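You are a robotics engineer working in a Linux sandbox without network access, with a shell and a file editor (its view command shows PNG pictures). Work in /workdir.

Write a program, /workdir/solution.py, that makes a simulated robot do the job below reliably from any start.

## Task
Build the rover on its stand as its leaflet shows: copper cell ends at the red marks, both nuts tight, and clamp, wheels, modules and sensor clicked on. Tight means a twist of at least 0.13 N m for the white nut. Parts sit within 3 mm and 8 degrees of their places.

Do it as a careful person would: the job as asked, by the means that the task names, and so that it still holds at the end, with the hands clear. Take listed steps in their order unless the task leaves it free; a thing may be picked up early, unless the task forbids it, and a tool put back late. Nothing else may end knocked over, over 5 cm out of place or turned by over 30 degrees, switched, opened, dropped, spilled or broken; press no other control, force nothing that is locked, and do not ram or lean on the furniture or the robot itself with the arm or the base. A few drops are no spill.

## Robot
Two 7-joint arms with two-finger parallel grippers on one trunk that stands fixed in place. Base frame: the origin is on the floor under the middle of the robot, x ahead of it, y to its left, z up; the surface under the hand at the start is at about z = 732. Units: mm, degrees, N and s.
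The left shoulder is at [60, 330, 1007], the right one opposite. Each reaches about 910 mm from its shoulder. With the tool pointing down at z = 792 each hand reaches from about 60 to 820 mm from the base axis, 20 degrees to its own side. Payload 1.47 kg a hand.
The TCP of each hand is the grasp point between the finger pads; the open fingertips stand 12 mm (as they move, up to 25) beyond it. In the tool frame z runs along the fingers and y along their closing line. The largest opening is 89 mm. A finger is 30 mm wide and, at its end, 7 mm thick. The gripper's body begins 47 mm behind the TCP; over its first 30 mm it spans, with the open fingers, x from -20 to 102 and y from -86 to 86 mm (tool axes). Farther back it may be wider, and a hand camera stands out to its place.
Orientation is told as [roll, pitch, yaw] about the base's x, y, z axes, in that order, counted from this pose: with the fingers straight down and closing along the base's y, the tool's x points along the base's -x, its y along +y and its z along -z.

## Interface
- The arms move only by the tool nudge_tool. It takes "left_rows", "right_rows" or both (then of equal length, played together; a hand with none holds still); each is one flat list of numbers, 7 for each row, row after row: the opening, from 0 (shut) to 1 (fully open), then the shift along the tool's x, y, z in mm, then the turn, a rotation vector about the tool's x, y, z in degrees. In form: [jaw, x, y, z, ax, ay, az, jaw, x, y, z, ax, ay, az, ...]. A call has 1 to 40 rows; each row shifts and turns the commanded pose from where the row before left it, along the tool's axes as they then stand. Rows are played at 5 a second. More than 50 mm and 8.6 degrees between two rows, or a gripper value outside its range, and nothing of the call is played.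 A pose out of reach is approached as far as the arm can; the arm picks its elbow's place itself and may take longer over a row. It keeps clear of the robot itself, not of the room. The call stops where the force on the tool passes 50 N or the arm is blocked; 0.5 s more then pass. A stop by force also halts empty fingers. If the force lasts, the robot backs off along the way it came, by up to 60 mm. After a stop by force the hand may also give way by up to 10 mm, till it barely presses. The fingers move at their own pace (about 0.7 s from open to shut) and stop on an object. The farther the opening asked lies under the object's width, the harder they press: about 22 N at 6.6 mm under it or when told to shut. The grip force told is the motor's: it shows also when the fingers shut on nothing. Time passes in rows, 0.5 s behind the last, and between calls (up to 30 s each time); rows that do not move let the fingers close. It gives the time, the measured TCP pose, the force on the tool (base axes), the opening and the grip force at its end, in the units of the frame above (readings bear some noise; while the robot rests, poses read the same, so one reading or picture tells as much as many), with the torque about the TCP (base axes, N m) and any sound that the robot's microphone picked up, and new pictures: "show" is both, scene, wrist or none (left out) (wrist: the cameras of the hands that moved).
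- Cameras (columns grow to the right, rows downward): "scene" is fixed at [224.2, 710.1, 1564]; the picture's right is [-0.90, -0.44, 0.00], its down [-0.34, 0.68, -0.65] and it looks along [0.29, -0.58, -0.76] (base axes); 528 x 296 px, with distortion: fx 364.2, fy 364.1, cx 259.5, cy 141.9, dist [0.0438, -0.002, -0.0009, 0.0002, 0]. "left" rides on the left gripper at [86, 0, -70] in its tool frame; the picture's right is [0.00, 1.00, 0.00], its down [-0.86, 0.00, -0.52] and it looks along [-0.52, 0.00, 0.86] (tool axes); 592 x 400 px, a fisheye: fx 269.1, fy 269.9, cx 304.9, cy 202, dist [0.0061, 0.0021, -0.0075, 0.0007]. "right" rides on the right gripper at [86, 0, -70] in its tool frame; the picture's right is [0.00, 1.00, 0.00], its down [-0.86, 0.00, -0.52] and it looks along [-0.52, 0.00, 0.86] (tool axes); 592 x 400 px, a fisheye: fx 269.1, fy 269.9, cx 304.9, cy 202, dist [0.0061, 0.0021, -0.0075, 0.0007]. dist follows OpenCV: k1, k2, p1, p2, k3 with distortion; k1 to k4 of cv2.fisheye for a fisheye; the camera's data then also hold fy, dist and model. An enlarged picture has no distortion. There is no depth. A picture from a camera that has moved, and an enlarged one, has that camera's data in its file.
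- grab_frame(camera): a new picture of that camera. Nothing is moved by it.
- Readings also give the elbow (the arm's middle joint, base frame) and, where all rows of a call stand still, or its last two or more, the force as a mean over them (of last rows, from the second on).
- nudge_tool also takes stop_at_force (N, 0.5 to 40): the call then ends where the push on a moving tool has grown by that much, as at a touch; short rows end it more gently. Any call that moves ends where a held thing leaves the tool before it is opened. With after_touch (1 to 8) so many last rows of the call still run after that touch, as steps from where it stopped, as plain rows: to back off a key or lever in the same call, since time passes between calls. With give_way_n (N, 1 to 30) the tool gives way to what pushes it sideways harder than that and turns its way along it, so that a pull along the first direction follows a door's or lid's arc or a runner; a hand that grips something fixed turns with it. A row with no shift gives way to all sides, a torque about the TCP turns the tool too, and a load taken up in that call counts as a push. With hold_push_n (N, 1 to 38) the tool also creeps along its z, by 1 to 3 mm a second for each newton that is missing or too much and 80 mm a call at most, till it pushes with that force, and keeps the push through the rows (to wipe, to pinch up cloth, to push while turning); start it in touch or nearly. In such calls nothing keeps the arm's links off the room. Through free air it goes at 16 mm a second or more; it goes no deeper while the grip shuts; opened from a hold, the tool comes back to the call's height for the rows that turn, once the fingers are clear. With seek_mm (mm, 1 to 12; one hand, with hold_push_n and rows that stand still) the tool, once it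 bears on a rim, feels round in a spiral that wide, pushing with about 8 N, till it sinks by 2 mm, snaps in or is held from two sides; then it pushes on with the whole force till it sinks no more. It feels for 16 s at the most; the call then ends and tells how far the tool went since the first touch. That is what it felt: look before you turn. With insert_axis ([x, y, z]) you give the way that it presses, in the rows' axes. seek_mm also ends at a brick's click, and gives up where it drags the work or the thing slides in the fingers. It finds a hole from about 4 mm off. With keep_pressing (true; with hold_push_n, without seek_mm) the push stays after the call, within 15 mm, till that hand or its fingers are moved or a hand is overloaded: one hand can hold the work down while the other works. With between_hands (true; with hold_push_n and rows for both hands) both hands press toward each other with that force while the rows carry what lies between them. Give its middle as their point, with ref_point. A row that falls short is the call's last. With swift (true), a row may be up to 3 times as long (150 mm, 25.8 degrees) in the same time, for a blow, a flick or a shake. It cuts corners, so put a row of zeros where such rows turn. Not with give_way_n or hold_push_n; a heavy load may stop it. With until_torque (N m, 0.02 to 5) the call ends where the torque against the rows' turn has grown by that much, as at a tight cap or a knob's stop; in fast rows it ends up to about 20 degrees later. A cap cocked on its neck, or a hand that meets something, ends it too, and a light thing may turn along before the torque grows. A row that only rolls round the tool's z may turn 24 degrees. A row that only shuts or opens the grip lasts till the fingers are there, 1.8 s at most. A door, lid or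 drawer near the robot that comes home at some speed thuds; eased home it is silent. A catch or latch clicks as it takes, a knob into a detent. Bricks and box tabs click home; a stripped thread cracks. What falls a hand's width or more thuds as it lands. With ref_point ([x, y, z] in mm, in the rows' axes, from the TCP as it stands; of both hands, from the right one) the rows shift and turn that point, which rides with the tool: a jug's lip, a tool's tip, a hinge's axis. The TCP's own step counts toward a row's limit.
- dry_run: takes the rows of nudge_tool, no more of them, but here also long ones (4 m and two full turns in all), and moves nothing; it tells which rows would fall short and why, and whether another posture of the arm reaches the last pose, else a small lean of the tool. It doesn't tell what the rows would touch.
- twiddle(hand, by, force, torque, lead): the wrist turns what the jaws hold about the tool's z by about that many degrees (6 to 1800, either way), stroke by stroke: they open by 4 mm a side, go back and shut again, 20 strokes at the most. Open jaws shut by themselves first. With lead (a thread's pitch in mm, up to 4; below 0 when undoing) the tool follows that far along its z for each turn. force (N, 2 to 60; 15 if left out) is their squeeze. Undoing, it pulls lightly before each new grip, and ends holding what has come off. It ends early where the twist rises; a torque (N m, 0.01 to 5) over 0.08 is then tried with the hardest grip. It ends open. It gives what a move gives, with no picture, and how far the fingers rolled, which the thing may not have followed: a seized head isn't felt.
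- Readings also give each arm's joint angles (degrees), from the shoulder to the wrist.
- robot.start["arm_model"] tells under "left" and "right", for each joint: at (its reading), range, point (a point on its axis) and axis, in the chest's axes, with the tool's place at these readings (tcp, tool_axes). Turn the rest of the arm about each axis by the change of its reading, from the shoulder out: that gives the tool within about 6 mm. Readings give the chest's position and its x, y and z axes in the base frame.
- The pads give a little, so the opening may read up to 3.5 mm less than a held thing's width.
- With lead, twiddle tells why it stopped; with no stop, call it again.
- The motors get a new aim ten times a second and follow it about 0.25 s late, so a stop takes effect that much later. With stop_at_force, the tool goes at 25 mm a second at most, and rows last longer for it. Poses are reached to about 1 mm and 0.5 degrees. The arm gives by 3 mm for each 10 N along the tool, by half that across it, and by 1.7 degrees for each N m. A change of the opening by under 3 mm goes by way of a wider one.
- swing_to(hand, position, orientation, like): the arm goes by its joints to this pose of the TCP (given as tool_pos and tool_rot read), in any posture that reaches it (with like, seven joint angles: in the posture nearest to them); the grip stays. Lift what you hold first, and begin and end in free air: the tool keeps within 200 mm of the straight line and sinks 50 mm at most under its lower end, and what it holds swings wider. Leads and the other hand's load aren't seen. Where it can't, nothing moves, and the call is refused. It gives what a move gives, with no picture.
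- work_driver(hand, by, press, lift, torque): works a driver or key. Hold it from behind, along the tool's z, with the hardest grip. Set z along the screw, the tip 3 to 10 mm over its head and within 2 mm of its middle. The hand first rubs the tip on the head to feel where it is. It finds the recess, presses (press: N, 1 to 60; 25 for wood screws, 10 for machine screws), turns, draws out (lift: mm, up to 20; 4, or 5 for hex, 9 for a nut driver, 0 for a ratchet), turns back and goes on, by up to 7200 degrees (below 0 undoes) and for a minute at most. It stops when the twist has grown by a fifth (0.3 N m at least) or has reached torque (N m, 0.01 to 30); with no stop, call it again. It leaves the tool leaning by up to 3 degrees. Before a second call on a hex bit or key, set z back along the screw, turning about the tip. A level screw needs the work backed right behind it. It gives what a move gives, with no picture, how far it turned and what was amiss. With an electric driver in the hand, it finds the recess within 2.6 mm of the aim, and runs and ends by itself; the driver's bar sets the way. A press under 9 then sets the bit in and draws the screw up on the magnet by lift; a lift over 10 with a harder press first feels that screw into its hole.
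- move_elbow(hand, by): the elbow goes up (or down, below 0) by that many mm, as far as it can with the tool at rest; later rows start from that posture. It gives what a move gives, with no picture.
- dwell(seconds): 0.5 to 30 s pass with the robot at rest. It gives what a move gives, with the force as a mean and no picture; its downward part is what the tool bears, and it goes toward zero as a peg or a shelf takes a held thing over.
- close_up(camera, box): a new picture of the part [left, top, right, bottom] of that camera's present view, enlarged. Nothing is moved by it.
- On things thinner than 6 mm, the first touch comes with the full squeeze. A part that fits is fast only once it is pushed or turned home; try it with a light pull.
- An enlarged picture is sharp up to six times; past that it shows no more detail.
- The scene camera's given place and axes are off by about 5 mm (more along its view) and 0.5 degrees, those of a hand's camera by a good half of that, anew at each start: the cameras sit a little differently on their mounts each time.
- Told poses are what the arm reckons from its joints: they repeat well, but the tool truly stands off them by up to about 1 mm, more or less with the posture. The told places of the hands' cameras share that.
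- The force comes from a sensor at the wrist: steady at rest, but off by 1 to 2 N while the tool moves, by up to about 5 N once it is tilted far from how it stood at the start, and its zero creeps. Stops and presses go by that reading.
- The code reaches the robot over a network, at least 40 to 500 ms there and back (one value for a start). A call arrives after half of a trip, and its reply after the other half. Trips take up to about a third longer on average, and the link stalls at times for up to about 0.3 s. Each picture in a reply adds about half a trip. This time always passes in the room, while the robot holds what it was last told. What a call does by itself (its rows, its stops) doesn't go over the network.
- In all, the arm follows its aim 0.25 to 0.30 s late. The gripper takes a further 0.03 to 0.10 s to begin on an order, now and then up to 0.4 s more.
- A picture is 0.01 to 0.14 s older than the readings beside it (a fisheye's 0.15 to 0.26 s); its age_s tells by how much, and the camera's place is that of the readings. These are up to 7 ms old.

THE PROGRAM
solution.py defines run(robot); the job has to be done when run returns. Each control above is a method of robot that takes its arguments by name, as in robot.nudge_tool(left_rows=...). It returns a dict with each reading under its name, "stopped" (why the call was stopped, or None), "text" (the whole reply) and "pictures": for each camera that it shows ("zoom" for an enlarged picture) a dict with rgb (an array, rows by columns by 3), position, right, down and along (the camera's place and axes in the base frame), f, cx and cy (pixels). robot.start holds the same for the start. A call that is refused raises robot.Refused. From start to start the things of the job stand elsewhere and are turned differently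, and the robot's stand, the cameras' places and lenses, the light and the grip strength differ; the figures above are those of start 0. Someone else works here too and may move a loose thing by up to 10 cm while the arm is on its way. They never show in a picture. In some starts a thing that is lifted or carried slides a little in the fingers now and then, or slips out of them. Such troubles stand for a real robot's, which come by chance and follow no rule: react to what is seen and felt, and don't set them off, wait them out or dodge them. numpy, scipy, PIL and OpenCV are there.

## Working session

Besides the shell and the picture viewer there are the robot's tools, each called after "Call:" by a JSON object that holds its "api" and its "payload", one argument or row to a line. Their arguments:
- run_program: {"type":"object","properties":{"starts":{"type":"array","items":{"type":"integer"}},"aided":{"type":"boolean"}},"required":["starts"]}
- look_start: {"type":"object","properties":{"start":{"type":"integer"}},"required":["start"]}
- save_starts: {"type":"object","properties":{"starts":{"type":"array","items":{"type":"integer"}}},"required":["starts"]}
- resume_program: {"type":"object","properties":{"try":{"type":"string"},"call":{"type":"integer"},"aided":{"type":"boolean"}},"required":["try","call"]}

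Start 0 reads:
time_s: 0.0
left_tool_pos: [408.0, 218.1, 1061.1]
left_tool_rot: [0.0, 0.1, 0.1]
left_force: [0.0, 0.0, 0.0]
left_ft_torque: [0.0, 0.0, 0.0]
left_finger_gap: 88.7
left_grasp_force: 0.0
left_joint angles: [69.2, -30.7, -39.7, 122.4, -19.1, 82.6, -143.7]
left_elbow: [50.0, 449.0, 1279.9]
right_tool_pos: [459.0, -61.9, 1004.3]
right_tool_rot: [0.0, 0.0, 0.0]
right_force: [0.0, 0.0, 0.0]
right_ft_torque: [0.0, 0.0, 0.0]
right_finger_gap: 88.7
right_grasp_force: 0.0
right_joint angles: [30.1, 0.8, 3.8, 109.8, -0.1, 69.3, -146.1]
right_elbow: [107.1, -299.1, 1299.0]
chest position: [0.2, -0.1, 1007.0]
chest axes: [[1.0, 0.0004, 0.0], [-0.0004, 1.0, 0.0], [0.0, 0.0, 1.0]]
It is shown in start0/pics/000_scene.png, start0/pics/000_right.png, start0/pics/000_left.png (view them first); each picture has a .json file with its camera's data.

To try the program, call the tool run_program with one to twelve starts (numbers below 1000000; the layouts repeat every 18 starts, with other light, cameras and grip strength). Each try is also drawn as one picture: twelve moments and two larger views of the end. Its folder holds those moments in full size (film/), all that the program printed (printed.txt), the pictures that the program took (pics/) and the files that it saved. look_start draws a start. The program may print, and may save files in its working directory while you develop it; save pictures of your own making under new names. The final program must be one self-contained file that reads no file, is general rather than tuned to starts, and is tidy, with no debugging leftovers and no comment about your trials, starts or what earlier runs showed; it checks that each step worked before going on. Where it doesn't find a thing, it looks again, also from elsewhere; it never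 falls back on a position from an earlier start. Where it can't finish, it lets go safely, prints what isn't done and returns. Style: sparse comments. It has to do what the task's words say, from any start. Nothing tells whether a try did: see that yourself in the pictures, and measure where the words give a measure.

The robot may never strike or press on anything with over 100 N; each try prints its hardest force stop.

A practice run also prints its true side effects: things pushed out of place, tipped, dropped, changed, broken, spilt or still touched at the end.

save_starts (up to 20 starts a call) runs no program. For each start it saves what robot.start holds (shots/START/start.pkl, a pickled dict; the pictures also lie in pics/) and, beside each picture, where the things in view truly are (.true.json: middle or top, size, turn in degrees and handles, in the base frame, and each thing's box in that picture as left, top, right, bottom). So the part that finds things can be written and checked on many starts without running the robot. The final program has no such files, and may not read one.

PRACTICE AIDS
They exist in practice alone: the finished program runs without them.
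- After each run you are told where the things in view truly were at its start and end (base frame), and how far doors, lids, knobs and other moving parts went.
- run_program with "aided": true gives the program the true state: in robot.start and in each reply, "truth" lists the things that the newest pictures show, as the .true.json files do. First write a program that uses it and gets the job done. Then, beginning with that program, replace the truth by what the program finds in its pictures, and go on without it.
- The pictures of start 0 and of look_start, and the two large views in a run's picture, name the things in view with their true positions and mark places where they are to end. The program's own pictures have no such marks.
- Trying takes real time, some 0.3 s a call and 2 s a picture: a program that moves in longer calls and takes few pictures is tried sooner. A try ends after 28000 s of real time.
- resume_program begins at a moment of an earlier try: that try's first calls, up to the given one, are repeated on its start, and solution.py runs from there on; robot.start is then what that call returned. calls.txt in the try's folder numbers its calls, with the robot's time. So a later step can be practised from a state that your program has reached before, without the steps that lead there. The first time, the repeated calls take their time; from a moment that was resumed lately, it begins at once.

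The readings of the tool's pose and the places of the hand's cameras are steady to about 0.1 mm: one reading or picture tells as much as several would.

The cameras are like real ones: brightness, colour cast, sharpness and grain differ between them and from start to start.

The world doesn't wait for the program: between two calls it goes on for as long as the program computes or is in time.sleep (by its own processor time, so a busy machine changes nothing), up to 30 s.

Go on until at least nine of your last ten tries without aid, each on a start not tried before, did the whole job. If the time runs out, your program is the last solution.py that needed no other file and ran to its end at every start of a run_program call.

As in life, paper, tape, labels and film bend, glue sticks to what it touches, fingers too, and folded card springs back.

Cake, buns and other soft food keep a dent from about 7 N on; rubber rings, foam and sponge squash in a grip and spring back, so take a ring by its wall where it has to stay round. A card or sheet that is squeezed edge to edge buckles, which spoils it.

```bash
cd /workdir; ls -laR . | head -60; nproc; free -g; python3 -c "import numpy, scipy, cv2, PIL; print(numpy.__version__, scipy.__version__, cv2.__version__, PIL.__version__)"; python3 --version
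```

```text
.:
total 16
drwxr-xr-x  4 agent agent 4096 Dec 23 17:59 .
drwxr-xr-x 22 root  root  4096 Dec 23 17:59 ..
drwxr-xr-x  2 agent agent 4096 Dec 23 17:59 pics
drwxr-xr-x  3 agent agent 4096 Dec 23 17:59 start0

./pics:
total 8
drwxr-xr-x 2 agent agent 4096 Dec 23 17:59 .
drwxr-xr-x 4 agent agent 4096 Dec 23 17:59 ..

./start0:
total 12
drwxr-xr-x 3 agent agent 4096 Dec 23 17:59 .
drwxr-xr-x 4 agent agent 4096 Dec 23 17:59 ..
drwxr-xr-x 2 agent agent 4096 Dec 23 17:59 pics

./start0/pics:
total 956
drwxr-xr-x 2 agent agent   4096 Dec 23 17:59 .
drwxr-xr-x 3 agent agent   4096 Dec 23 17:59 ..
-rw-r--r-- 1 agent agent    268 Jan  1  1970 000_left.json
-rw-r--r-- 1 agent agent 354244 Jan  1  1970 000_left.png
-rw-r--r-- 1 agent agent    268 Jan  1  1970 000_right.json
-rw-r--r-- 1 agent agent 356920 Jan  1  1970 000_right.png
-rw-r--r-- 1 agent agent    274 Jan  1  1970 000_scene.json
-rw-r--r-- 1 agent agent 239930 Jan  1  1970 000_scene.png
2
               total        used        free      shared  buff/cache   available
Mem:               3           0           3           0           0           3
Swap:              0           0           0
2.3.5 1.16.1 4.12.0 12.3.0
Python 3.13.15
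```

View /workdir/start0/pics/000_scene.png

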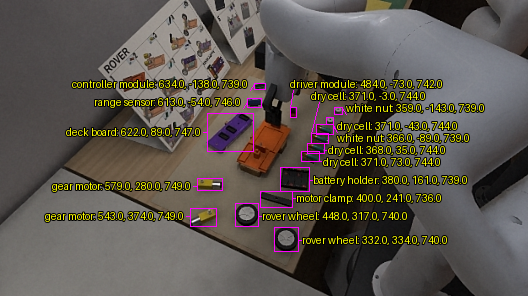

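View /workdir/start0/pics/000_right.png

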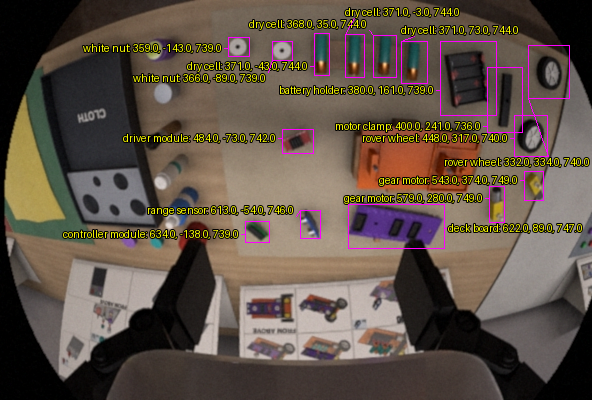

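View /workdir/start0/pics/000_left.png

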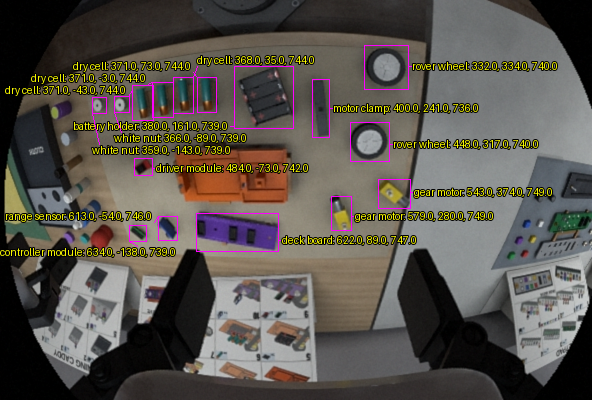

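Call:
{"api": "save_starts", "payload": {
  "starts": [0,1,2,3,4,5,6,7,8,9,10,11,12,13,14,15,16,17]
}}

```text
shots/0: start.pkl, pics/000_scene.true.json, pics/000_right.true.json, pics/000_left.true.json
shots/1: start.pkl, pics/000_scene.true.json, pics/000_right.true.json, pics/000_left.true.json
shots/2: start.pkl, pics/000_scene.true.json, pics/000_right.true.json, pics/000_left.true.json
shots/3: start.pkl, pics/000_scene.true.json, pics/000_right.true.json, pics/000_left.true.json
shots/4: start.pkl, pics/000_scene.true.json, pics/000_right.true.json, pics/000_left.true.json
shots/5: start.pkl, pics/000_scene.true.json, pics/000_right.true.json, pics/000_left.true.json
shots/6: start.pkl, pics/000_scene.true.json, pics/000_right.true.json, pics/000_left.true.json
shots/7: start.pkl, pics/000_scene.true.json, pics/000_right.true.json, pics/000_left.true.json
shots/8: start.pkl, pics/000_scene.true.json, pics/000_right.true.json, pics/000_left.true.json
shots/9: start.pkl, pics/000_scene.true.json, pics/000_right.true.json, pics/000_left.true.json
shots/10: start.pkl, pics/000_scene.true.json, pics/000_right.true.json, pics/000_left.true.json
shots/11: start.pkl, pics/000_scene.true.json, pics/000_right.true.json, pics/000_left.true.json
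shots/12: start.pkl, pics/000_scene.true.json, pics/000_right.true.json, pics/000_left.true.json
shots/13: start.pkl, pics/000_scene.true.json, pics/000_right.true.json, pics/000_left.true.json
shots/14: start.pkl, pics/000_scene.true.json, pics/000_right.true.json, pics/000_left.true.json
shots/15: start.pkl, pics/000_scene.true.json, pics/000_right.true.json, pics/000_left.true.json
shots/16: start.pkl, pics/000_scene.true.json, pics/000_right.true.json, pics/000_left.true.json
shots/17: start.pkl, pics/000_scene.true.json, pics/000_right.true.json, pics/000_left.true.json
```

```bash
cd /workdir; cat start0/pics/*.json; ls -R | head -80
```

```text
{"position": [321.8, 217.5, 1131.2], "right": [0.0001, 1.0, 0.001], "down": [0.8557, -0.0006, 0.5175], "along": [0.5175, 0.0007, -0.8557], "f": 269.1, "cx": 304.9, "cy": 202.0, "fy": 269.9, "dist": [0.0061, 0.0021, -0.0075, 0.0007], "model": "fisheye", "age_s": 0.236}{"position": [373.3, -61.6, 1073.7], "right": [0.0003, 1.0, 0.0014], "down": [0.8549, -0.001, 0.5189], "along": [0.5189, 0.0011, -0.8549], "f": 269.1, "cx": 304.9, "cy": 202.0, "fy": 269.9, "dist": [0.0061, 0.0021, -0.0075, 0.0007], "model": "fisheye", "age_s": 0.224}{"position": [224.2, 710.1, 1564.0], "right": [-0.896, -0.4441, 0.0], "down": [-0.3387, 0.6833, -0.6468], "along": [0.2873, -0.5795, -0.7626], "f": 364.2, "cx": 259.5, "cy": 141.9, "fy": 364.1, "dist": [0.0438, -0.002, -0.0009, 0.0002, 0], "model": "radial", "age_s": 0.068}.:
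pics
shots
start0

./pics:

./shots:
0
1
10
11
12
13
14
15
16
17
2
3
4
5
6
7
8
9

./shots/0:
pics
start.pkl

./shots/0/pics:
000_left.json
000_left.png
000_left.true.json
000_right.json
000_right.png
000_right.true.json
000_scene.json
000_scene.png
000_scene.true.json

./shots/1:
pics
start.pkl

./shots/1/pics:
000_left.json
000_left.png
000_left.true.json
000_right.json
000_right.png
000_right.true.json
000_scene.json
000_scene.png
000_scene.true.json

./shots/10:
pics
start.pkl

./shots/10/pics:
000_left.json
000_left.png
000_left.true.json
000_right.json
000_right.png
000_right.true.json
000_scene.json
000_scene.png
000_scene.true.json

./shots/11:
pics
start.pkl

./shots/11/pics:
000_left.json
000_left.png
000_left.true.json
```

```bash
cd /workdir; cat shots/0/pics/000_scene.true.json; echo; cat shots/0/pics/000_left.true.json | head -c 3000; echo; python3 -c "
import pickle
d=pickle.load(open('shots/0/start.pkl','rb'))
for k,v in d.items():
    if k=='pictures':
        for c,p in v.items():
            print(c,{a:(b if a!='rgb' else b.shape) for a,b in p.items()})
    else: print(k,':',v)
"
```

```text
{"time_s": 0.0, "things": [{"name": "gear motor", "centre": [579.0, 280.0, 749.0], "size": [64.0, 22.0, 34.0], "yaw": -159.0, "tilt": 0, "foot_top_z": [732.0, 765.0], "box": [197, 178, 222, 190]}, {"name": "gear motor", "centre": [543.0, 374.0, 749.0], "size": [64.0, 22.0, 34.0], "yaw": 53.0, "tilt": 0, "foot_top_z": [732.0, 765.0], "box": [190, 208, 216, 226]}, {"name": "battery holder", "centre": [380.0, 161.0, 739.0], "size": [74.0, 58.0, 15.0], "yaw": -162.0, "tilt": 0, "foot_top_z": [732.0, 746.0], "box": [280, 167, 309, 191]}, {"name": "dry cell", "centre": [371.0, 73.0, 744.0], "size": [14.0, 50.0, 14.0], "yaw": -90.0, "tilt": 8, "foot_top_z": [736.0, 752.0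], "box": [301, 151, 319, 161]}, {"name": "dry cell", "centre": [368.0, 35.0, 744.0], "size": [14.0, 50.0, 14.0], "yaw": -90.0, "tilt": 11, "foot_top_z": [736.0, 752.0], "box": [307, 143, 324, 153]}, {"name": "dry cell", "centre": [371.0, -3.0, 744.0], "size": [14.0, 50.0, 14.0], "yaw": -90.0, "tilt": 8, "foot_top_z": [736.0, 752.0], "box": [311, 133, 328, 143]}, {"name": "dry cell", "centre": [371.0, -43.0, 744.0], "size": [14.0, 50.0, 14.0], "yaw": -90.0, "tilt": 8, "foot_top_z": [736.0, 752.0], "box": [316, 124, 333, 134]}, {"name": "deck board", "centre": [622.0, 89.0, 747.0], "size": [154.0, 56.0, 10.0], "yaw": -100.0, "tilt": 0, "foot_top_z": [742.0, 752.0], "box": [207, 113, 253, 151]}, {"name": "motor clamp", "centre": [400.0, 241.0, 736.0], "size": [16.0, 84.0, 9.0], "yaw": -83.0, "tilt": 0, "foot_top_z": [732.0, 741.0], "box": [260, 191, 292, 207]}, {"name": "rover wheel", "centre": [332.0, 334.0, 740.0], "size": [56.0, 56.0, 16.0], "yaw": 50.0, "tilt": 0, "foot_top_z": [732.0, 748.0], "box": [274, 227, 298, 251]}, {"name": "rover wheel", "centre": [448.0, 317.0, 740.0], "size": [56.0, 56.0, 16.0], "yaw": -141.0, "tilt": 0, "foot_top_z": [732.0, 748.0], "box": [235, 203, 258, 226]}, {"name": "white nut", "centre": [366.0, -89.0, 739.0], "size": [21.0, 21.0, 14.0], "yaw": -171.0, "tilt": 0, "foot_top_z": [732.0, 746.0], "box": [326, 117, 333, 124]}, {"name": "white nut", "centre": [359.0, -143.0, 739.0], "size": [21.0, 21.0, 14.0], "yaw": -110.0, "tilt": 0, "foot_top_z": [732.0, 746.0], "box": [334, 107, 342, 114]}, {"name": "driver module", "centre": [484.0, -73.0, 742.0], "size": [19.0, 36.0, 20.0], "yaw": 24.0, "tilt": 0, "foot_top_z": [732.0, 752.0], "box": [290, 107, 296, 117]}, {"name": "controller module", "centre": [634.0, -138.0, 739.0], "size": [19.0,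 36.0, 14.0], "yaw": 133.0, "tilt": 0, "foot_top_z": [732.0, 746.0], "box": [254, 83, 265, 89]}, {"name": "range sensor", "centre": [613.0, -54.0, 746.0], "size": [12.0, 44.0, 28.0], "yaw": -62.0, "tilt": 0, "foot_top_z": [732.0, 760.0], "box": [247, 98, 261, 107]}]}
{"time_s": 0.0, "things": [{"name": "gear motor", "centre": [579.0, 280.0, 749.0], "size": [64.0, 22.0, 34.0], "yaw": -159.0, "tilt": 0, "foot_top_z": [732.0, 765.0], "box": [331, 196, 351, 230]}, {"name": "gear motor", "centre": [543.0, 374.0, 749.0], "size": [64.0, 22.0, 34.0], "yaw": 53.0, "tilt": 0, "foot_top_z": [732.0, 765.0], "box": [378, 179, 410, 208]}, {"name": "battery holder", "centre": [380.0, 161.0, 739.0], "size": [74.0, 58.0, 15.0], "yaw": -162.0, "tilt": 0, "foot_top_z": [732.0, 746.0], "box": [234, 66, 293, 128]}, {"name": "dry cell", "centre": [371.0, 73.0, 744.0], "size": [14.0, 50.0, 14.0], "yaw": -90.0, "tilt": 8, "foot_top_z": [736.0, 752.0], "box": [197, 77, 216, 112]}, {"name": "dry cell", "centre": [368.0, 35.0, 744.0], "size": [14.0, 50.0, 14.0], "yaw": -90.0, "tilt": 11, "foot_top_z": [736.0, 752.0], "box": [173, 77, 193, 113]}, {"name": "dry cell", "centre": [371.0, -3.0, 744.0], "size": [14.0, 50.0, 14.0], "yaw": -90.0, "tilt": 8, "foot_top_z": [736.0, 752.0], "box": [152, 82, 173, 117]}, {"name": "dry cell", "centre": [371.0, -43.0, 744.0], "size": [14.0, 50.0, 14.0], "yaw": -90.0, "tilt": 8, "foot_top_z": [736.0, 752.0], "box": [132, 85, 153, 120]}, {"name": "deck board", "centre": [622.0, 89.0, 747.0], "size": [154.0, 56.0, 10.0], "yaw": -100.0, "tilt": 0, "foot_top_z": [742.0, 752.0], "box": [196, 213, 278, 251]}, {"name": "motor clamp", "centre": [400.0, 241.0, 736.0], "size": [16.0, 84.0, 9.0], "yaw": -83.0, "tilt": 0, "foot_top_z": [732.0, 741.0], "box": [312, 79, 329, 137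]}, {"name": "rover wheel", "centre": [332.0, 334.0, 740.0], "size": [56.0, 56.0, 16.0], "yaw": 50.0, "tilt": 0, "foot_top_z": [732.0, 748.0], "box": [364, 45, 408, 89]}, {"name": "rover wheel", "centre": [448.0, 317.0, 740.0], "size": [56.0, 56.0, 16.0], "yaw": -141.0, "tilt": 0, "foot_top_z": [732.0, 748.0], "box": [350, 122, 389, 161]}, {"name": "white nut", "centre": [366.0, -89.0, 739.0], "size": [21.0, 21.0, 14.0], "yaw": -171.0, "tilt": 0, "foot_top_z": [732.0, 746.0], "box": [114, 96, 129, 112]}, {"name": "white nut", "centre": [359.0, -143.0, 739.0], "size": [21.0, 21.0, 14.0], "yaw": -110.0, "tilt": 0, "foot_top_z": [732.0, 746.0], "box": [92, 97, 106, 113]}, {"name": "driver module", "centre": [484.0, -73.0, 742.0], "size": [19.0, 36.0, 20.0], "yaw": 24.0, "tilt": 0, "foot_top_z": [732.0, 752.0], "box": [134, 158, 152, 175]}, {"name": "controller module", "centre": [634.0, -138.0, 739.0], "size": [19.0, 36.0, 14.0], "yaw": 133.0, "tilt": 0, "foot_top_z": [732.0, 746.0], "box": [129, 225, 146, 241]}, {"name": "range sensor", "centre": [613.0, -54.0, 746.0], "size": [12.0, 44.0, 28.0], "yaw": -62.0, "tilt": 0, "foot_top_z": [732.0, 760.0], "box": [158, 216, 177, 240]}]}
stopped : None
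text : time_s: 0.0
left_tool_pos: [408.0, 218.1, 1061.1]
left_tool_rot: [0.0, 0.1, 0.1]
left_force: [0.0, 0.0, 0.0]
left_ft_torque: [0.0, 0.0, 0.0]
left_finger_gap: 88.7
left_grasp_force: 0.0
left_joint angles: [69.2, -30.7, -39.7, 122.4, -19.1, 82.6, -143.7]
left_elbow: [50.0, 449.0, 1279.9]
right_tool_pos: [459.0, -61.9, 1004.3]
right_tool_rot: [0.0, 0.0, 0.0]
right_force: [0.0, 0.0, 0.0]
right_ft_torque: [0.0, 0.0, 0.0]
right_finger_gap: 88.7
right_grasp_force: 0.0
right_joint angles: [30.1, 0.8, 3.8, 109.8, -0.1, 69.3, -146.1]
right_elbow: [107.1, -299.1, 1299.0]
chest position: [0.2, -0.1, 1007.0]
chest axes: [[1.0, 0.0004, 0.0], [-0.0004, 1.0, 0.0], [0.0, 0.0, 1.0]]
time_s : 0.0
left_tool_pos : [408.0, 218.1, 1061.1]
left_tool_rot : [0.0, 0.1, 0.1]
left_force : [0.0, 0.0, 0.0]
left_ft_torque : [0.0, 0.0, 0.0]
left_finger_gap : 88.7
left_grasp_force : 0.0
left_joint angles : [69.2, -30.7, -39.7, 122.4, -19.1, 82.6, -143.7]
left_elbow : [50.0, 449.0, 1279.9]
right_tool_pos : [459.0, -61.9, 1004.3]
right_tool_rot : [0.0, 0.0, 0.0]
right_force : [0.0, 0.0, 0.0]
right_ft_torque : [0.0, 0.0, 0.0]
right_finger_gap : 88.7
right_grasp_force : 0.0
right_joint angles : [30.1, 0.8, 3.8, 109.8, -0.1, 69.3, -146.1]
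right_elbow : [107.1, -299.1, 1299.0]
chest position : [0.2, -0.1, 1007.0]
chest axes : [[1.0, 0.0004, 0.0], [-0.0004, 1.0, 0.0], [0.0, 0.0, 1.0]]
scene {'position': array([ 224.2,  710.1, 1564. ]), 'right': array([-0.896 , -0.4441,  0.    ]), 'down': array([-0.3387,  0.6833, -0.6468]), 'along': array([ 0.2873, -0.5795, -0.7626]), 'f': 364.2, 'cx': 259.5, 'cy': 141.9, 'fy': 364.1, 'dist': array([ 0.0438, -0.002 , -0.0009,  0.0002,  0.    ]), 'model': 'radial', 'age_s': 0.068, 'rgb': (296, 528, 3)}
right {'position': array([ 373.3,  -61.6, 1073.7]), 'right': array([3.0e-04, 1.0e+00, 1.4e-03]), 'down': array([ 0.8549, -0.001 ,  0.5189]), 'along': array([ 0.5189,  0.0011, -0.8549]), 'f': 269.1, 'cx': 304.9, 'cy': 202.0, 'fy': 269.9, 'dist': array([ 0.0061,  0.0021, -0.0075,  0.0007]), 'model': 'fisheye', 'age_s': 0.224, 'rgb': (400, 592, 3)}
left {'position': array([ 321.8,  217.5, 1131.2]), 'right': array([1.e-04, 1.e+00, 1.e-03]), 'down': array([ 8.557e-01, -6.000e-04,  5.175e-01]), 'along': array([ 5.175e-01,  7.000e-04, -8.557e-01]), 'f': 269.1, 'cx': 304.9, 'cy': 202.0, 'fy': 269.9, 'dist': array([ 0.0061,  0.0021, -0.0075,  0.0007]), 'model': 'fisheye', 'age_s': 0.236, 'rgb': (400, 592, 3)}
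arm_model : {'left': {'at': [69.24, -30.68, -39.7, 122.39, -19.13, 82.61, -143.67], 'range': [[-175.0, 175.0], [-116.0, 118.0], [-175.0, 175.0], [-3.0, 181.0], [-175.0, 175.0], [-95.0, 178.0], [-175.0, 175.0]], 'point': [[60.0, 330.0, 0.0], [60.0, 330.0, 0.0], [7.0, 469.8, 252.0], [50.7, 449.2, 272.6], [347.2, 263.2, 300.9], [347.2, 263.2, 300.9], [408.3, 218.2, 203.9]], 'axis': [[0.0, 0.0, -1.0], [0.9351, 0.3545, 0.0], [0.1809, -0.4772, -0.86], [0.5246, 0.7865, -0.326], [-0.7994, 0.5868, 0.1291], [0.5916, 0.8062, -0.0011], [0.001, 0.0006, 1.0]], 'slides': [False, False, False, False, False, False, False], 'tcp': [408.2, 218.1, 54.1], 'tool_axes': [[-1.0, -0.0011, 0.001], [-0.0011, 1.0, -0.0006], [-0.001, -0.0006, -1.0]]}, 'right': {'at': [30.11, 0.79, 3.8, 109.83, -0.06, 69.34, -146.09], 'range': [[-175.0, 175.0], [-116.0, 118.0], [-175.0, 175.0], [-3.0, 181.0], [-175.0, 175.0], [-95.0, 178.0], [-175.0, 175.0]], 'point': [[60.0, -330.0, 0.0], [60.0, -330.0, 0.0], [63.5, -328.0, 293.0], [107.1, -298.7, 292.2], [395.7, -104.6, 244.2], [395.7, -104.6, 244.2], [458.9, -62.1, 147.2]], 'axis': [[0.0, 0.0, 1.0], [-0.5016, 0.8651, 0.0], [0.012, 0.0069, 0.9999], [-0.5579, 0.8299, 0.0009], [0.7766, 0.5224, -0.3521], [-0.5582, 0.8297, -0.0001], [0.0006, 0.0003, -1.0]], 'slides': [False, False, False, False, False, False, False], 'tcp': [458.9, -62.1, -2.6], 'tool_axes': [[-1.0, -0.0004, -0.0006], [-0.0004, 1.0, 0.0003], [0.0006, 0.0003, -1.0]]}}
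```

```bash
cd /workdir; python3 -c "
import pickle, cv2, numpy as np
ims=[]
for s in range(18):
    d=pickle.load(open(f'shots/{s}/start.pkl','rb'))
    im=d['pictures']['scene']['rgb']
    print(s, im.shape, d['left_tool_pos'], d['right_tool_pos'], d['chest position'], np.round(d['pictures']['scene']['position']))
    im=cv2.resize(im,(528,296)).copy(); cv2.putText(im,str(s),(5,20),0,0.7,(255,255,0),2)
    ims.append(im)
for k in range(2):
    g=np.vstack([np.hstack(ims[9*k+3*i:9*k+3*i+3]) for i in range(3)])
    cv2.imwrite(f'/tmp/scene{k}.png',g[:,:,::-1])
for cam in ['left','right']:
  ims=[]
  for s in range(18):
    d=pickle.load(open(f'shots/{s}/start.pkl','rb'))
    im=d['pictures'][cam]['rgb'].copy(); cv2.putText(im,str(s),(5,20),0,0.7,(255,255,0),2)
    ims.append(im)
  for k in range(2):
    g=np.vstack([np.hstack(ims[9*k+3*i:9*k+3*i+3]) for i in range(3)])
    cv2.imwrite(f'/tmp/{cam}{k}.png',g[:,:,::-1])
"
```

```text
0 (296, 528, 3) [408.0, 218.1, 1061.1] [459.0, -61.9, 1004.3] [0.2, -0.1, 1007.0] [ 224.  710. 1564.]
1 (296, 528, 3) [371.9, 121.0, 1087.2] [412.7, -208.8, 1028.6] [0.1, -0.0, 1007.0] [ 359.  580. 1513.]
2 (296, 528, 3) [388.3, 50.7, 1099.1] [435.7, -242.9, 1018.7] [-0.1, -0.0, 1006.9] [ 361.  614. 1435.]
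3 (296, 528, 3) [431.0, 168.4, 1043.5] [401.1, -231.2, 1099.3] [-0.0, -0.1, 1006.9] [ 252. -670. 1431.]
4 (296, 528, 3) [428.3, 175.4, 1077.7] [375.8, -109.3, 1067.2] [-0.0, 0.1, 1007.1] [ 300.  674. 1456.]
5 (296, 528, 3) [380.7, 92.2, 1080.7] [411.5, -211.7, 1042.9] [0.2, -0.0, 1007.0] [ 435.  610. 1474.]
6 (296, 528, 3) [371.0, 125.4, 1075.7] [405.2, -224.7, 1083.3] [-0.1, -0.1, 1007.2] [ 114.  642. 1398.]
7 (296, 528, 3) [432.7, 164.0, 1023.4] [403.9, -225.2, 1034.7] [-0.1, -0.2, 1007.1] [  31.  953. 1484.]
8 (296, 528, 3) [444.6, 128.1, 1009.4] [457.1, -305.1, 1001.2] [-0.0, 0.1, 1007.2] [ 270.  -31. 1725.]
9 (296, 528, 3) [462.0, 255.8, 1024.7] [435.4, -156.6, 1022.9] [-0.1, 0.0, 1006.9] [ 123.  -24. 1739.]
10 (296, 528, 3) [431.5, 164.6, 998.7] [407.0, -219.8, 1097.2] [0.0, 0.1, 1007.0] [  289. -1027.  1520.]
11 (296, 528, 3) [388.6, 251.4, 1090.7] [439.6, -145.2, 1021.2] [-0.0, -0.1, 1007.0] [ 306.  731. 1453.]
12 (296, 528, 3) [417.2, 200.8, 1036.7] [369.4, -132.1, 1072.9] [0.0, 0.0, 1006.8] [ 116. -930. 1560.]
13 (296, 528, 3) [375.8, 109.4, 1073.1] [407.2, -219.2, 1091.9] [0.1, -0.2, 1007.1] [ 236. -796. 1345.]
14 (296, 528, 3) [447.3, 119.4, 1030.5] [390.3, -247.1, 1055.9] [-0.1, -0.2, 1007.0] [ 359.  616. 1378.]
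15 (296, 528, 3) [435.3, 156.9, 1022.2] [427.1, -178.8, 1001.8] [0.1, 0.0, 1006.9] [ 344.  630. 1511.]
16 (296, 528, 3) [495.7, 298.0, 1000.3] [440.4, -141.5, 1034.1] [0.1, 0.0, 1007.1] [ 166. 1131. 1578.]
17 (296, 528, 3) [438.2, 148.5, 1018.2] [449.0, -276.3, 1002.7] [0.2, 0.1, 1007.0] [ 322. -702. 1436.]
```

View /tmp/scene0.png

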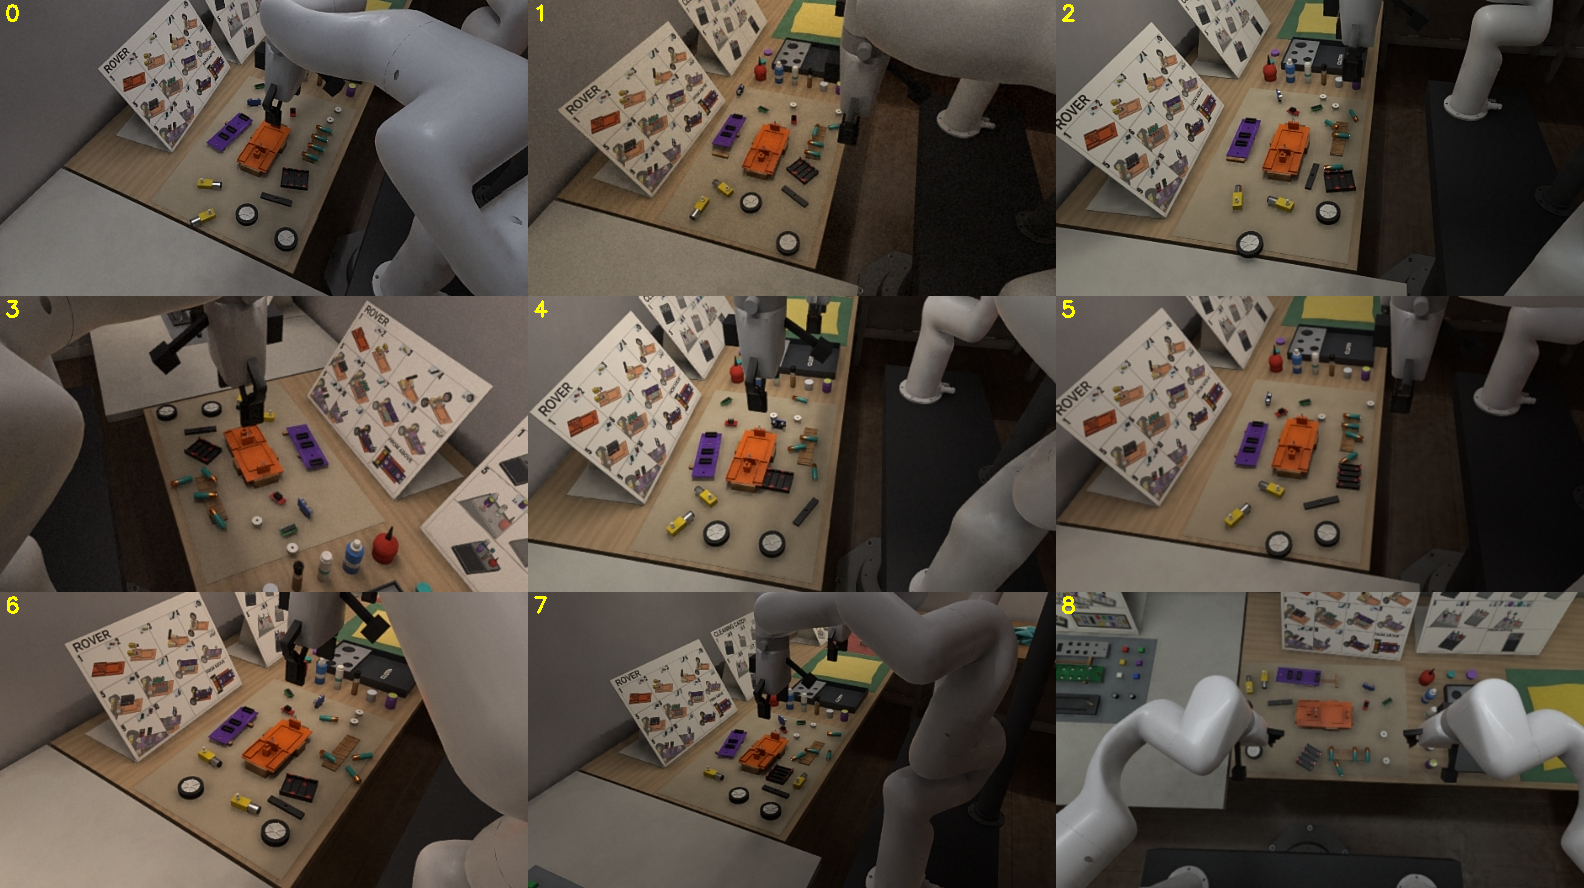

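View /tmp/left0.png

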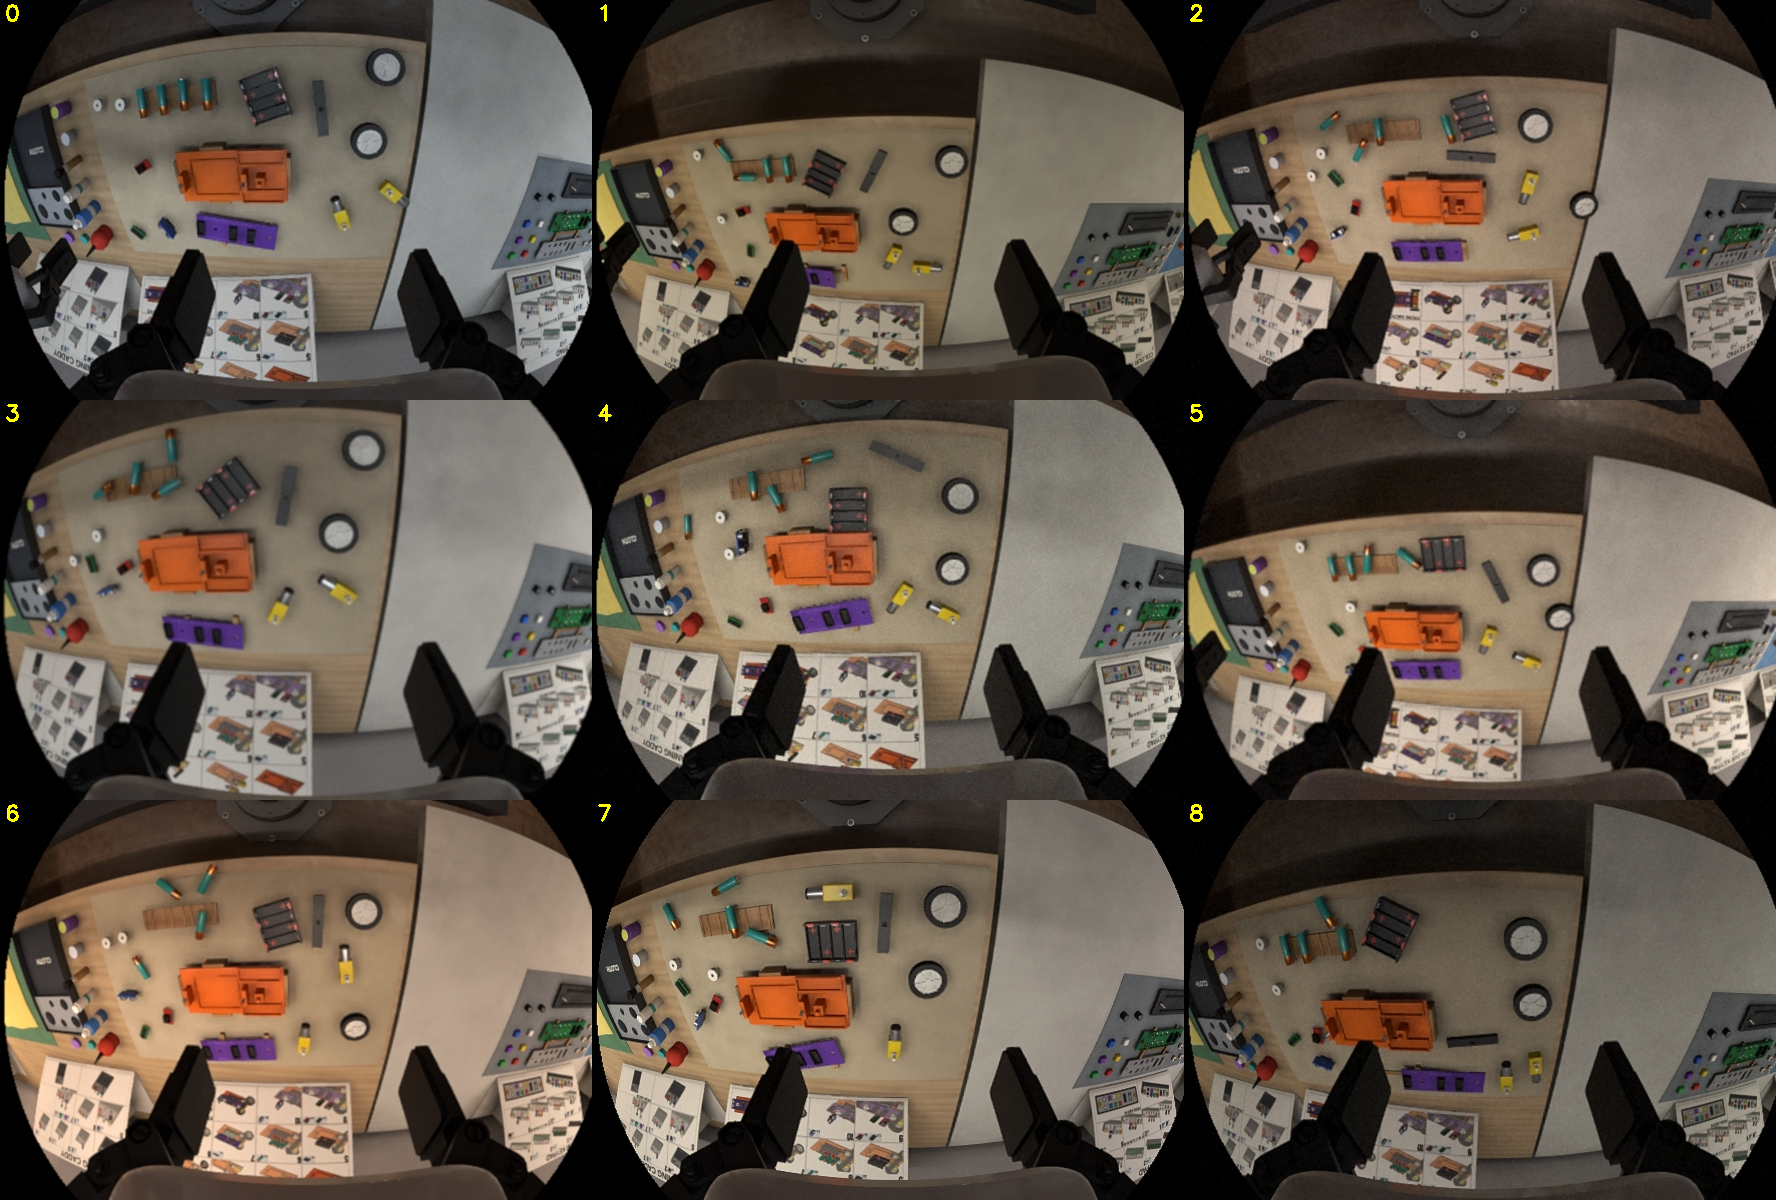

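```bash
cd /workdir; python3 -c "
import json, collections
T=collections.defaultdict(list)
for s in range(18):
    seen={}
    for c in ['scene','left','right']:
        for t in json.load(open(f'shots/{s}/pics/000_{c}.true.json'))['things']:
            seen[(t['name'],tuple(t['centre']))]=t
    for t in seen.values(): T[t['name']].append((s,t))
for n,l in T.items():
    print(n,len(l), set(tuple(t['size']) for s,t in l))
    print('   ',' '.join('%d:(%d,%d,%d|%d,%d)'%(s,*t['centre'],t['yaw'],t['tilt']) for s,t in l))
"
```

```text
gear motor 36 {(64.0, 22.0, 34.0)}
    0:(579,280,749|-159,0) 0:(543,374,749|53,0) 1:(676,108,749|-23,0) 1:(707,184,749|82,0) 2:(634,120,749|-73,0) 2:(529,121,749|-13,0) 3:(551,219,749|-123,0) 3:(582,131,749|154,0) 4:(610,262,749|-118,0) 4:(583,182,749|-32,0) 5:(633,92,749|-18,0) 5:(688,175,749|-119,0) 6:(612,124,749|175,0) 6:(457,191,749|-173,0) 7:(392,75,749|-91,0) 7:(638,160,749|176,0) 8:(724,160,749|-177,0) 8:(704,211,749|9,0) 9:(520,243,749|-84,0) 9:(597,298,749|90,0) 10:(612,160,749|-115,0) 10:(664,208,749|86,0) 11:(666,364,749|-12,0) 11:(743,246,749|-137,0) 12:(534,215,749|-10,0) 12:(599,259,749|1,0) 13:(600,177,749|-64,0) 13:(621,92,749|-27,0) 14:(468,20,749|-68,0) 14:(659,214,749|12,0) 15:(779,176,749|92,0) 15:(705,260,749|48,0) 16:(406,114,749|-40,0) 16:(684,370,749|4,0) 17:(600,69,749|37,0) 17:(574,148,749|-73,0)
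battery holder 18 {(74.0, 58.0, 15.0)}
    0:(380,161,739|-162,0) 1:(484,-10,739|151,0) 2:(401,27,739|-165,0) 3:(395,62,739|124,0) 4:(427,103,739|-2,0) 5:(454,19,739|-88,0) 6:(393,82,739|-164,0) 7:(462,71,739|-90,0) 8:(457,-5,739|-30,0) 9:(392,90,739|76,0) 10:(444,63,739|-114,0) 11:(470,149,739|-87,0) 12:(393,94,739|-19,0) 13:(358,75,739|65,0) 14:(689,129,739|-13,0) 15:(539,109,739|-162,0) 16:(588,260,739|117,0) 17:(348,27,739|-83,0)
dry cell 72 {(14.0, 50.0, 14.0)}
    0:(371,73,744|-90,8) 0:(368,35,744|-90,11) 0:(371,-3,744|-90,8) 0:(371,-43,744|-90,8) 1:(471,-77,744|-90,8) 1:(471,-117,744|-90,8) 1:(483,-171,746|178,0) 1:(427,-212,739|120,0) 2:(422,-15,739|-74,9) 2:(419,-136,744|-90,11) 2:(450,-179,742|54,19) 2:(391,-235,739|28,0) 3:(321,-18,739|92,0) 3:(385,-30,746|-160,0) 3:(360,-83,744|-109,34) 3:(367,-153,745|17,15) 4:(340,58,739|-170,0) 4:(398,-14,743|-76,17) 4:(371,-53,744|-90,8) 4:(424,-224,739|-104,0) 5:(461,-39,739|136,103) 5:(455,-115,744|75,28) 5:(471,-153,744|-90,8) 5:(471,-193,744|-90,8) 6:(313,-25,739|57,11) 6:(386,-42,744|-109,11) 6:(322,-93,739|-42,0) 6:(457,-183,739|113,0) 7:(450,-34,742|-37,40) 7:(364,-88,739|-166,0) 7:(420,-81,744|-85,79) 7:(393,-219,739|-69,0) 8:(471,-77,744|-90,8) 8:(423,-102,739|114,101) 8:(471,-153,744|-90,8) 8:(471,-193,744|-90,8) 9:(371,23,744|-90,8) 9:(374,-16,744|-93,11) 9:(371,-53,744|-90,8) 9:(454,-164,739|-170,0) 10:(421,-27,744|-90,8) 10:(362,-48,739|-1,0) 10:(363,-121,739|33,0) 10:(399,-205,739|-62,0) 11:(471,73,744|-90,8) 11:(471,33,744|-90,8) 11:(471,-3,744|-90,8) 11:(471,-43,744|-90,8) 12:(368,21,744|-90,14) 12:(371,-17,744|-90,8) 12:(371,-53,744|-90,8) 12:(348,-149,739|-141,0) 13:(371,-77,744|-90,8) 13:(423,-160,739|-3,0) 13:(371,-153,744|-90,8) 13:(395,-272,739|48,0) 14:(471,-77,744|-90,8) 14:(471,-117,744|-90,8) 14:(415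,-189,739|-108,0) 14:(496,-276,739|-124,0) 15:(458,-5,739|161,11) 15:(521,-17,744|-90,8) 15:(476,-69,739|-115,0) 15:(610,-164,739|-19,0) 16:(462,234,739|48,0) 16:(332,47,742|-66,6) 16:(371,-3,744|-90,8) 16:(371,-43,744|-90,8) 17:(391,-56,743|131,9) 17:(309,-173,739|-46,0) 17:(371,-153,744|-90,8) 17:(371,-193,744|-90,8)
deck board 18 {(154.0, 56.0, 10.0)}
    0:(622,89,747|-100,0) 1:(741,-100,747|-88,7) 2:(682,-81,747|-88,0) 3:(640,-17,747|-96,0) 4:(623,53,747|-79,0) 5:(721,-45,747|-87,0) 6:(645,-11,747|-86,0) 7:(678,-12,747|-77,0) 8:(742,44,744|-96,5) 9:(616,164,743|-70,4) 10:(681,25,747|-95,0) 11:(731,91,747|-93,0) 12:(614,34,747|-83,0) 13:(596,-47,745|-85,13) 14:(741,-148,743|-93,4) 15:(775,-12,745|-94,6) 16:(609,82,747|-86,0) 17:(616,-150,743|-80,4)
motor clamp 18 {(16.0, 84.0, 9.0)}
    0:(400,241,736|-83,0) 1:(482,78,736|-117,0) 2:(471,20,736|-5,0) 3:(410,143,736|-101,0) 4:(343,178,736|-26,0) 5:(509,108,736|115,0) 6:(388,144,736|-91,0) 7:(439,147,736|-95,0) 8:(644,102,736|-173,0) 9:(368,200,736|11,0) 10:(400,177,736|-131,0) 11:(570,240,736|94,0) 12:(418,192,736|-107,0) 13:(430,73,736|-7,0) 14:(533,15,736|9,0) 15:(459,198,736|179,0) 16:(348,195,736|88,0) 17:(455,109,736|109,0)
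rover wheel 36 {(56.0, 56.0, 16.0)}
    0:(332,334,740|50,0) 0:(448,317,740|-141,0) 1:(462,212,740|-143,0) 1:(586,131,740|-71,0) 2:(414,127,740|119,0) 2:(567,236,740|-66,0) 3:(344,246,740|-19,0) 3:(463,216,740|-129,0) 4:(401,275,740|-154,0) 4:(525,272,740|45,0) 5:(483,188,740|59,0) 5:(580,230,740|-93,0) 6:(368,214,740|-75,0) 6:(586,220,740|-3,0) 7:(413,227,740|-6,0) 7:(522,209,740|-77,0) 8:(473,176,740|-97,0) 8:(570,193,740|136,0) 9:(377,297,740|117,0) 9:(458,275,740|-90,0) 10:(433,252,740|0,0) 10:(533,197,740|70,0) 11:(445,318,740|58,0) 11:(553,336,740|-143,0) 12:(341,269,740|75,0) 12:(435,272,740|-151,0) 13:(353,196,740|37,0) 13:(516,200,740|97,0) 14:(480,147,740|-10,0) 14:(569,159,740|91,0) 15:(520,284,740|-25,0) 15:(562,198,740|78,0) 16:(311,352,740|49,0) 16:(457,318,740|-170,0) 17:(398,190,740|150,0) 17:(500,178,740|5,0)
white nut 36 {(21.0, 21.0, 14.0)}
    0:(366,-89,739|-171,0) 0:(359,-143,739|-110,0) 1:(430,-279,739|-144,0) 1:(583,-270,739|-173,0) 2:(451,-268,739|41,0) 2:(496,-307,739|-78,0) 3:(441,-189,739|87,0) 3:(482,-274,739|-117,0) 4:(486,-129,739|-111,0) 4:(415,-131,739|-95,0) 5:(422,-258,739|77,0) 5:(554,-177,739|-27,0) 6:(395,-205,739|13,0) 6:(401,-250,739|138,0) 7:(505,-148,739|-120,0) 7:(480,-242,739|-68,0) 8:(542,-248,739|39,0) 8:(454,-253,739|-43,0) 9:(321,-165,739|133,0) 9:(369,-223,739|60,0) 10:(387,-251,739|-3,0) 10:(506,-213,739|68,0) 11:(446,-141,739|-166,0) 11:(627,-34,739|-122,0) 12:(461,-146,739|-20,0) 12:(403,-159,739|-94,0) 13:(307,-248,739|-114,0) 13:(527,-354,737|-172,0) 14:(465,-326,739|128,0) 14:(511,-333,738|-42,14) 15:(568,-107,739|86,0) 15:(517,-180,739|95,0) 16:(343,-85,739|-177,0) 16:(516,-144,739|-115,0) 17:(343,-312,739|151,0) 17:(488,-294,739|-101,0)
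driver module 18 {(19.0, 36.0, 20.0)}
    0:(484,-73,742|24,0) 1:(563,-205,742|-166,0) 2:(575,-222,742|-111,0) 3:(507,-146,742|-157,0) 4:(599,-77,742|99,0) 5:(674,-178,742|-44,0) 6:(567,-150,742|79,0) 7:(565,-167,742|52,0) 8:(643,-191,742|74,0) 9:(482,-100,742|-46,0) 10:(622,-132,742|101,0) 11:(619,-114,742|53,0) 12:(554,-97,742|-58,0) 13:(625,-197,742|68,0) 14:(580,-236,742|142,0) 15:(625,-108,742|86,0) 16:(503,-84,742|-45,0) 17:(431,-216,742|91,0)
controller module 18 {(19.0, 36.0, 14.0)}
    0:(634,-138,739|133,0) 1:(674,-224,739|71,0) 2:(507,-252,739|124,0) 3:(494,-230,739|94,0) 4:(642,-171,739|-29,0) 5:(615,-236,739|120,0) 6:(610,-227,739|55,0) 7:(529,-244,739|118,0) 8:(658,-263,739|-145,0) 9:(503,-204,739|135,0) 10:(627,-256,739|18,0) 11:(540,-51,739|-143,0) 12:(441,-76,739|-54,0) 13:(570,-184,739|-20,0) 14:(730,-305,739|-48,0) 15:(741,-183,739|94,0) 16:(353,-140,739|-50,0) 17:(576,-274,739|-1,0)
range sensor 18 {(12.0, 44.0, 28.0)}
    0:(613,-54,746|-62,0) 1:(779,-288,746|178,0) 2:(633,-283,746|-157,0) 3:(548,-198,746|8,0) 4:(464,-90,746|85,0) 5:(723,-223,746|-175,0) 6:(514,-227,746|-4,0) 7:(593,-218,746|-124,0) 8:(708,-199,746|-20,0) 9:(551,-154,746|159,0) 10:(552,-182,746|22,0) 11:(736,-131,746|96,0) 12:(421,-220,746|74,0) 13:(653,-256,746|-40,0) 14:(579,-181,746|-93,0) 15:(724,-143,746|-97,0) 16:(638,-66,746|-52,0) 17:(487,-213,746|-80,0)
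```

```bash
mkdir -p /workdir/dev && cd /workdir && cat > dev/base.py <<'EOF'
import numpy as np, cv2, pickle, time
from scipy.spatial.transform import Rotation as Rot
R0 = np.diag([-1.0, 1.0, -1.0])
def rpy(r, p, y):
    return Rot.from_euler('xyz', [r, p, y], degrees=True).as_matrix() @ R0
def to_rpy(R):
    return Rot.from_matrix(R @ R0).as_euler('xyz', degrees=True)
class Bot:
    def __init__(s, robot):
        s.r = robot; s.last = robot.start; s.n = 0
        s.jaw = {h: min(1.0, robot.start[h + '_finger_gap'] / 88.7) for h in ('left', 'right')}
    def pose(s, h):
        return np.array(s.last[h + '_tool_pos'], float), rpy(*s.last[h + '_tool_rot'])
    def rows(s, h, p, R, jaw=None, step=45, ang=8):
        p0, Ra = s.pose(h)
        if R is None: R = Ra
        jaw = s.jaw[h] if jaw is None else jaw
        rv = Rot.from_matrix(Ra.T @ R).as_rotvec(degrees=True)
        d = np.array(p, float) - p0
        n = int(max(1, np.ceil(np.linalg.norm(d) / step), np.ceil(np.linalg.norm(rv) / ang)))
        out = []; Rc = Ra
        dR = Rot.from_rotvec(rv / n, degrees=True).as_matrix()
        for i in range(n):
            out += [jaw, *(Rc.T @ d / n), *(rv / n)]
            Rc = Rc @ dR
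        return [float(v) for v in out]
    def go(s, h, p, R=None, jaw=None, step=45, ang=8, **kw):
        rows = s.rows(h, p, R, jaw, step, ang)
        if jaw is not None: s.jaw[h] = jaw
        for i in range(0, len(rows), 280):
            s.last = s.r.nudge_tool(**{h + '_rows': rows[i:i + 280]}, **kw)
            if s.last['stopped']: print('STOP', s.last['stopped']); break
        return s.last
    def save(s, name, pic):
        cv2.imwrite(name + '.png', pic['rgb'][:, :, ::-1])
        pickle.dump(pic, open(name + '.pkl', 'wb'))
    def snap(s, cam, name):
        r = s.r.grab_frame(camera=cam); s.save(name, r['pictures'][cam]); return r
    def zoom(s, cam, box, name):
        r = s.r.close_up(camera=cam, box=[int(v) for v in box]); s.save(name, r['pictures']['zoom']); return r
EOF
cat dev/base.py > solution.py; cat >> solution.py <<'EOF'
def run(robot):
    b = Bot(robot)
    r = b.zoom('scene', [90, 0, 240, 155], 'z_scene')
    print(r['text']); print({k: v for k, v in r['pictures']['zoom'].items() if k != 'rgb'}, r['pictures']['zoom']['rgb'].shape)
    r = b.go('right', [400, -250, 1000], rpy(0, 0, 0))
    print(r['text'])
    r = b.go('left', [600, 90, 1000], rpy(0, -20, 0))
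    print(r['text'])
    r = b.snap('left', 'l1')
    print(r.keys(), r['text'])
    r = b.zoom('left', [150, 50, 450, 300], 'z_l1')
    print({k: v for k, v in r['pictures']['zoom'].items() if k != 'rgb'}, r['pictures']['zoom']['rgb'].shape)
EOF
```

```text
(no output)
```

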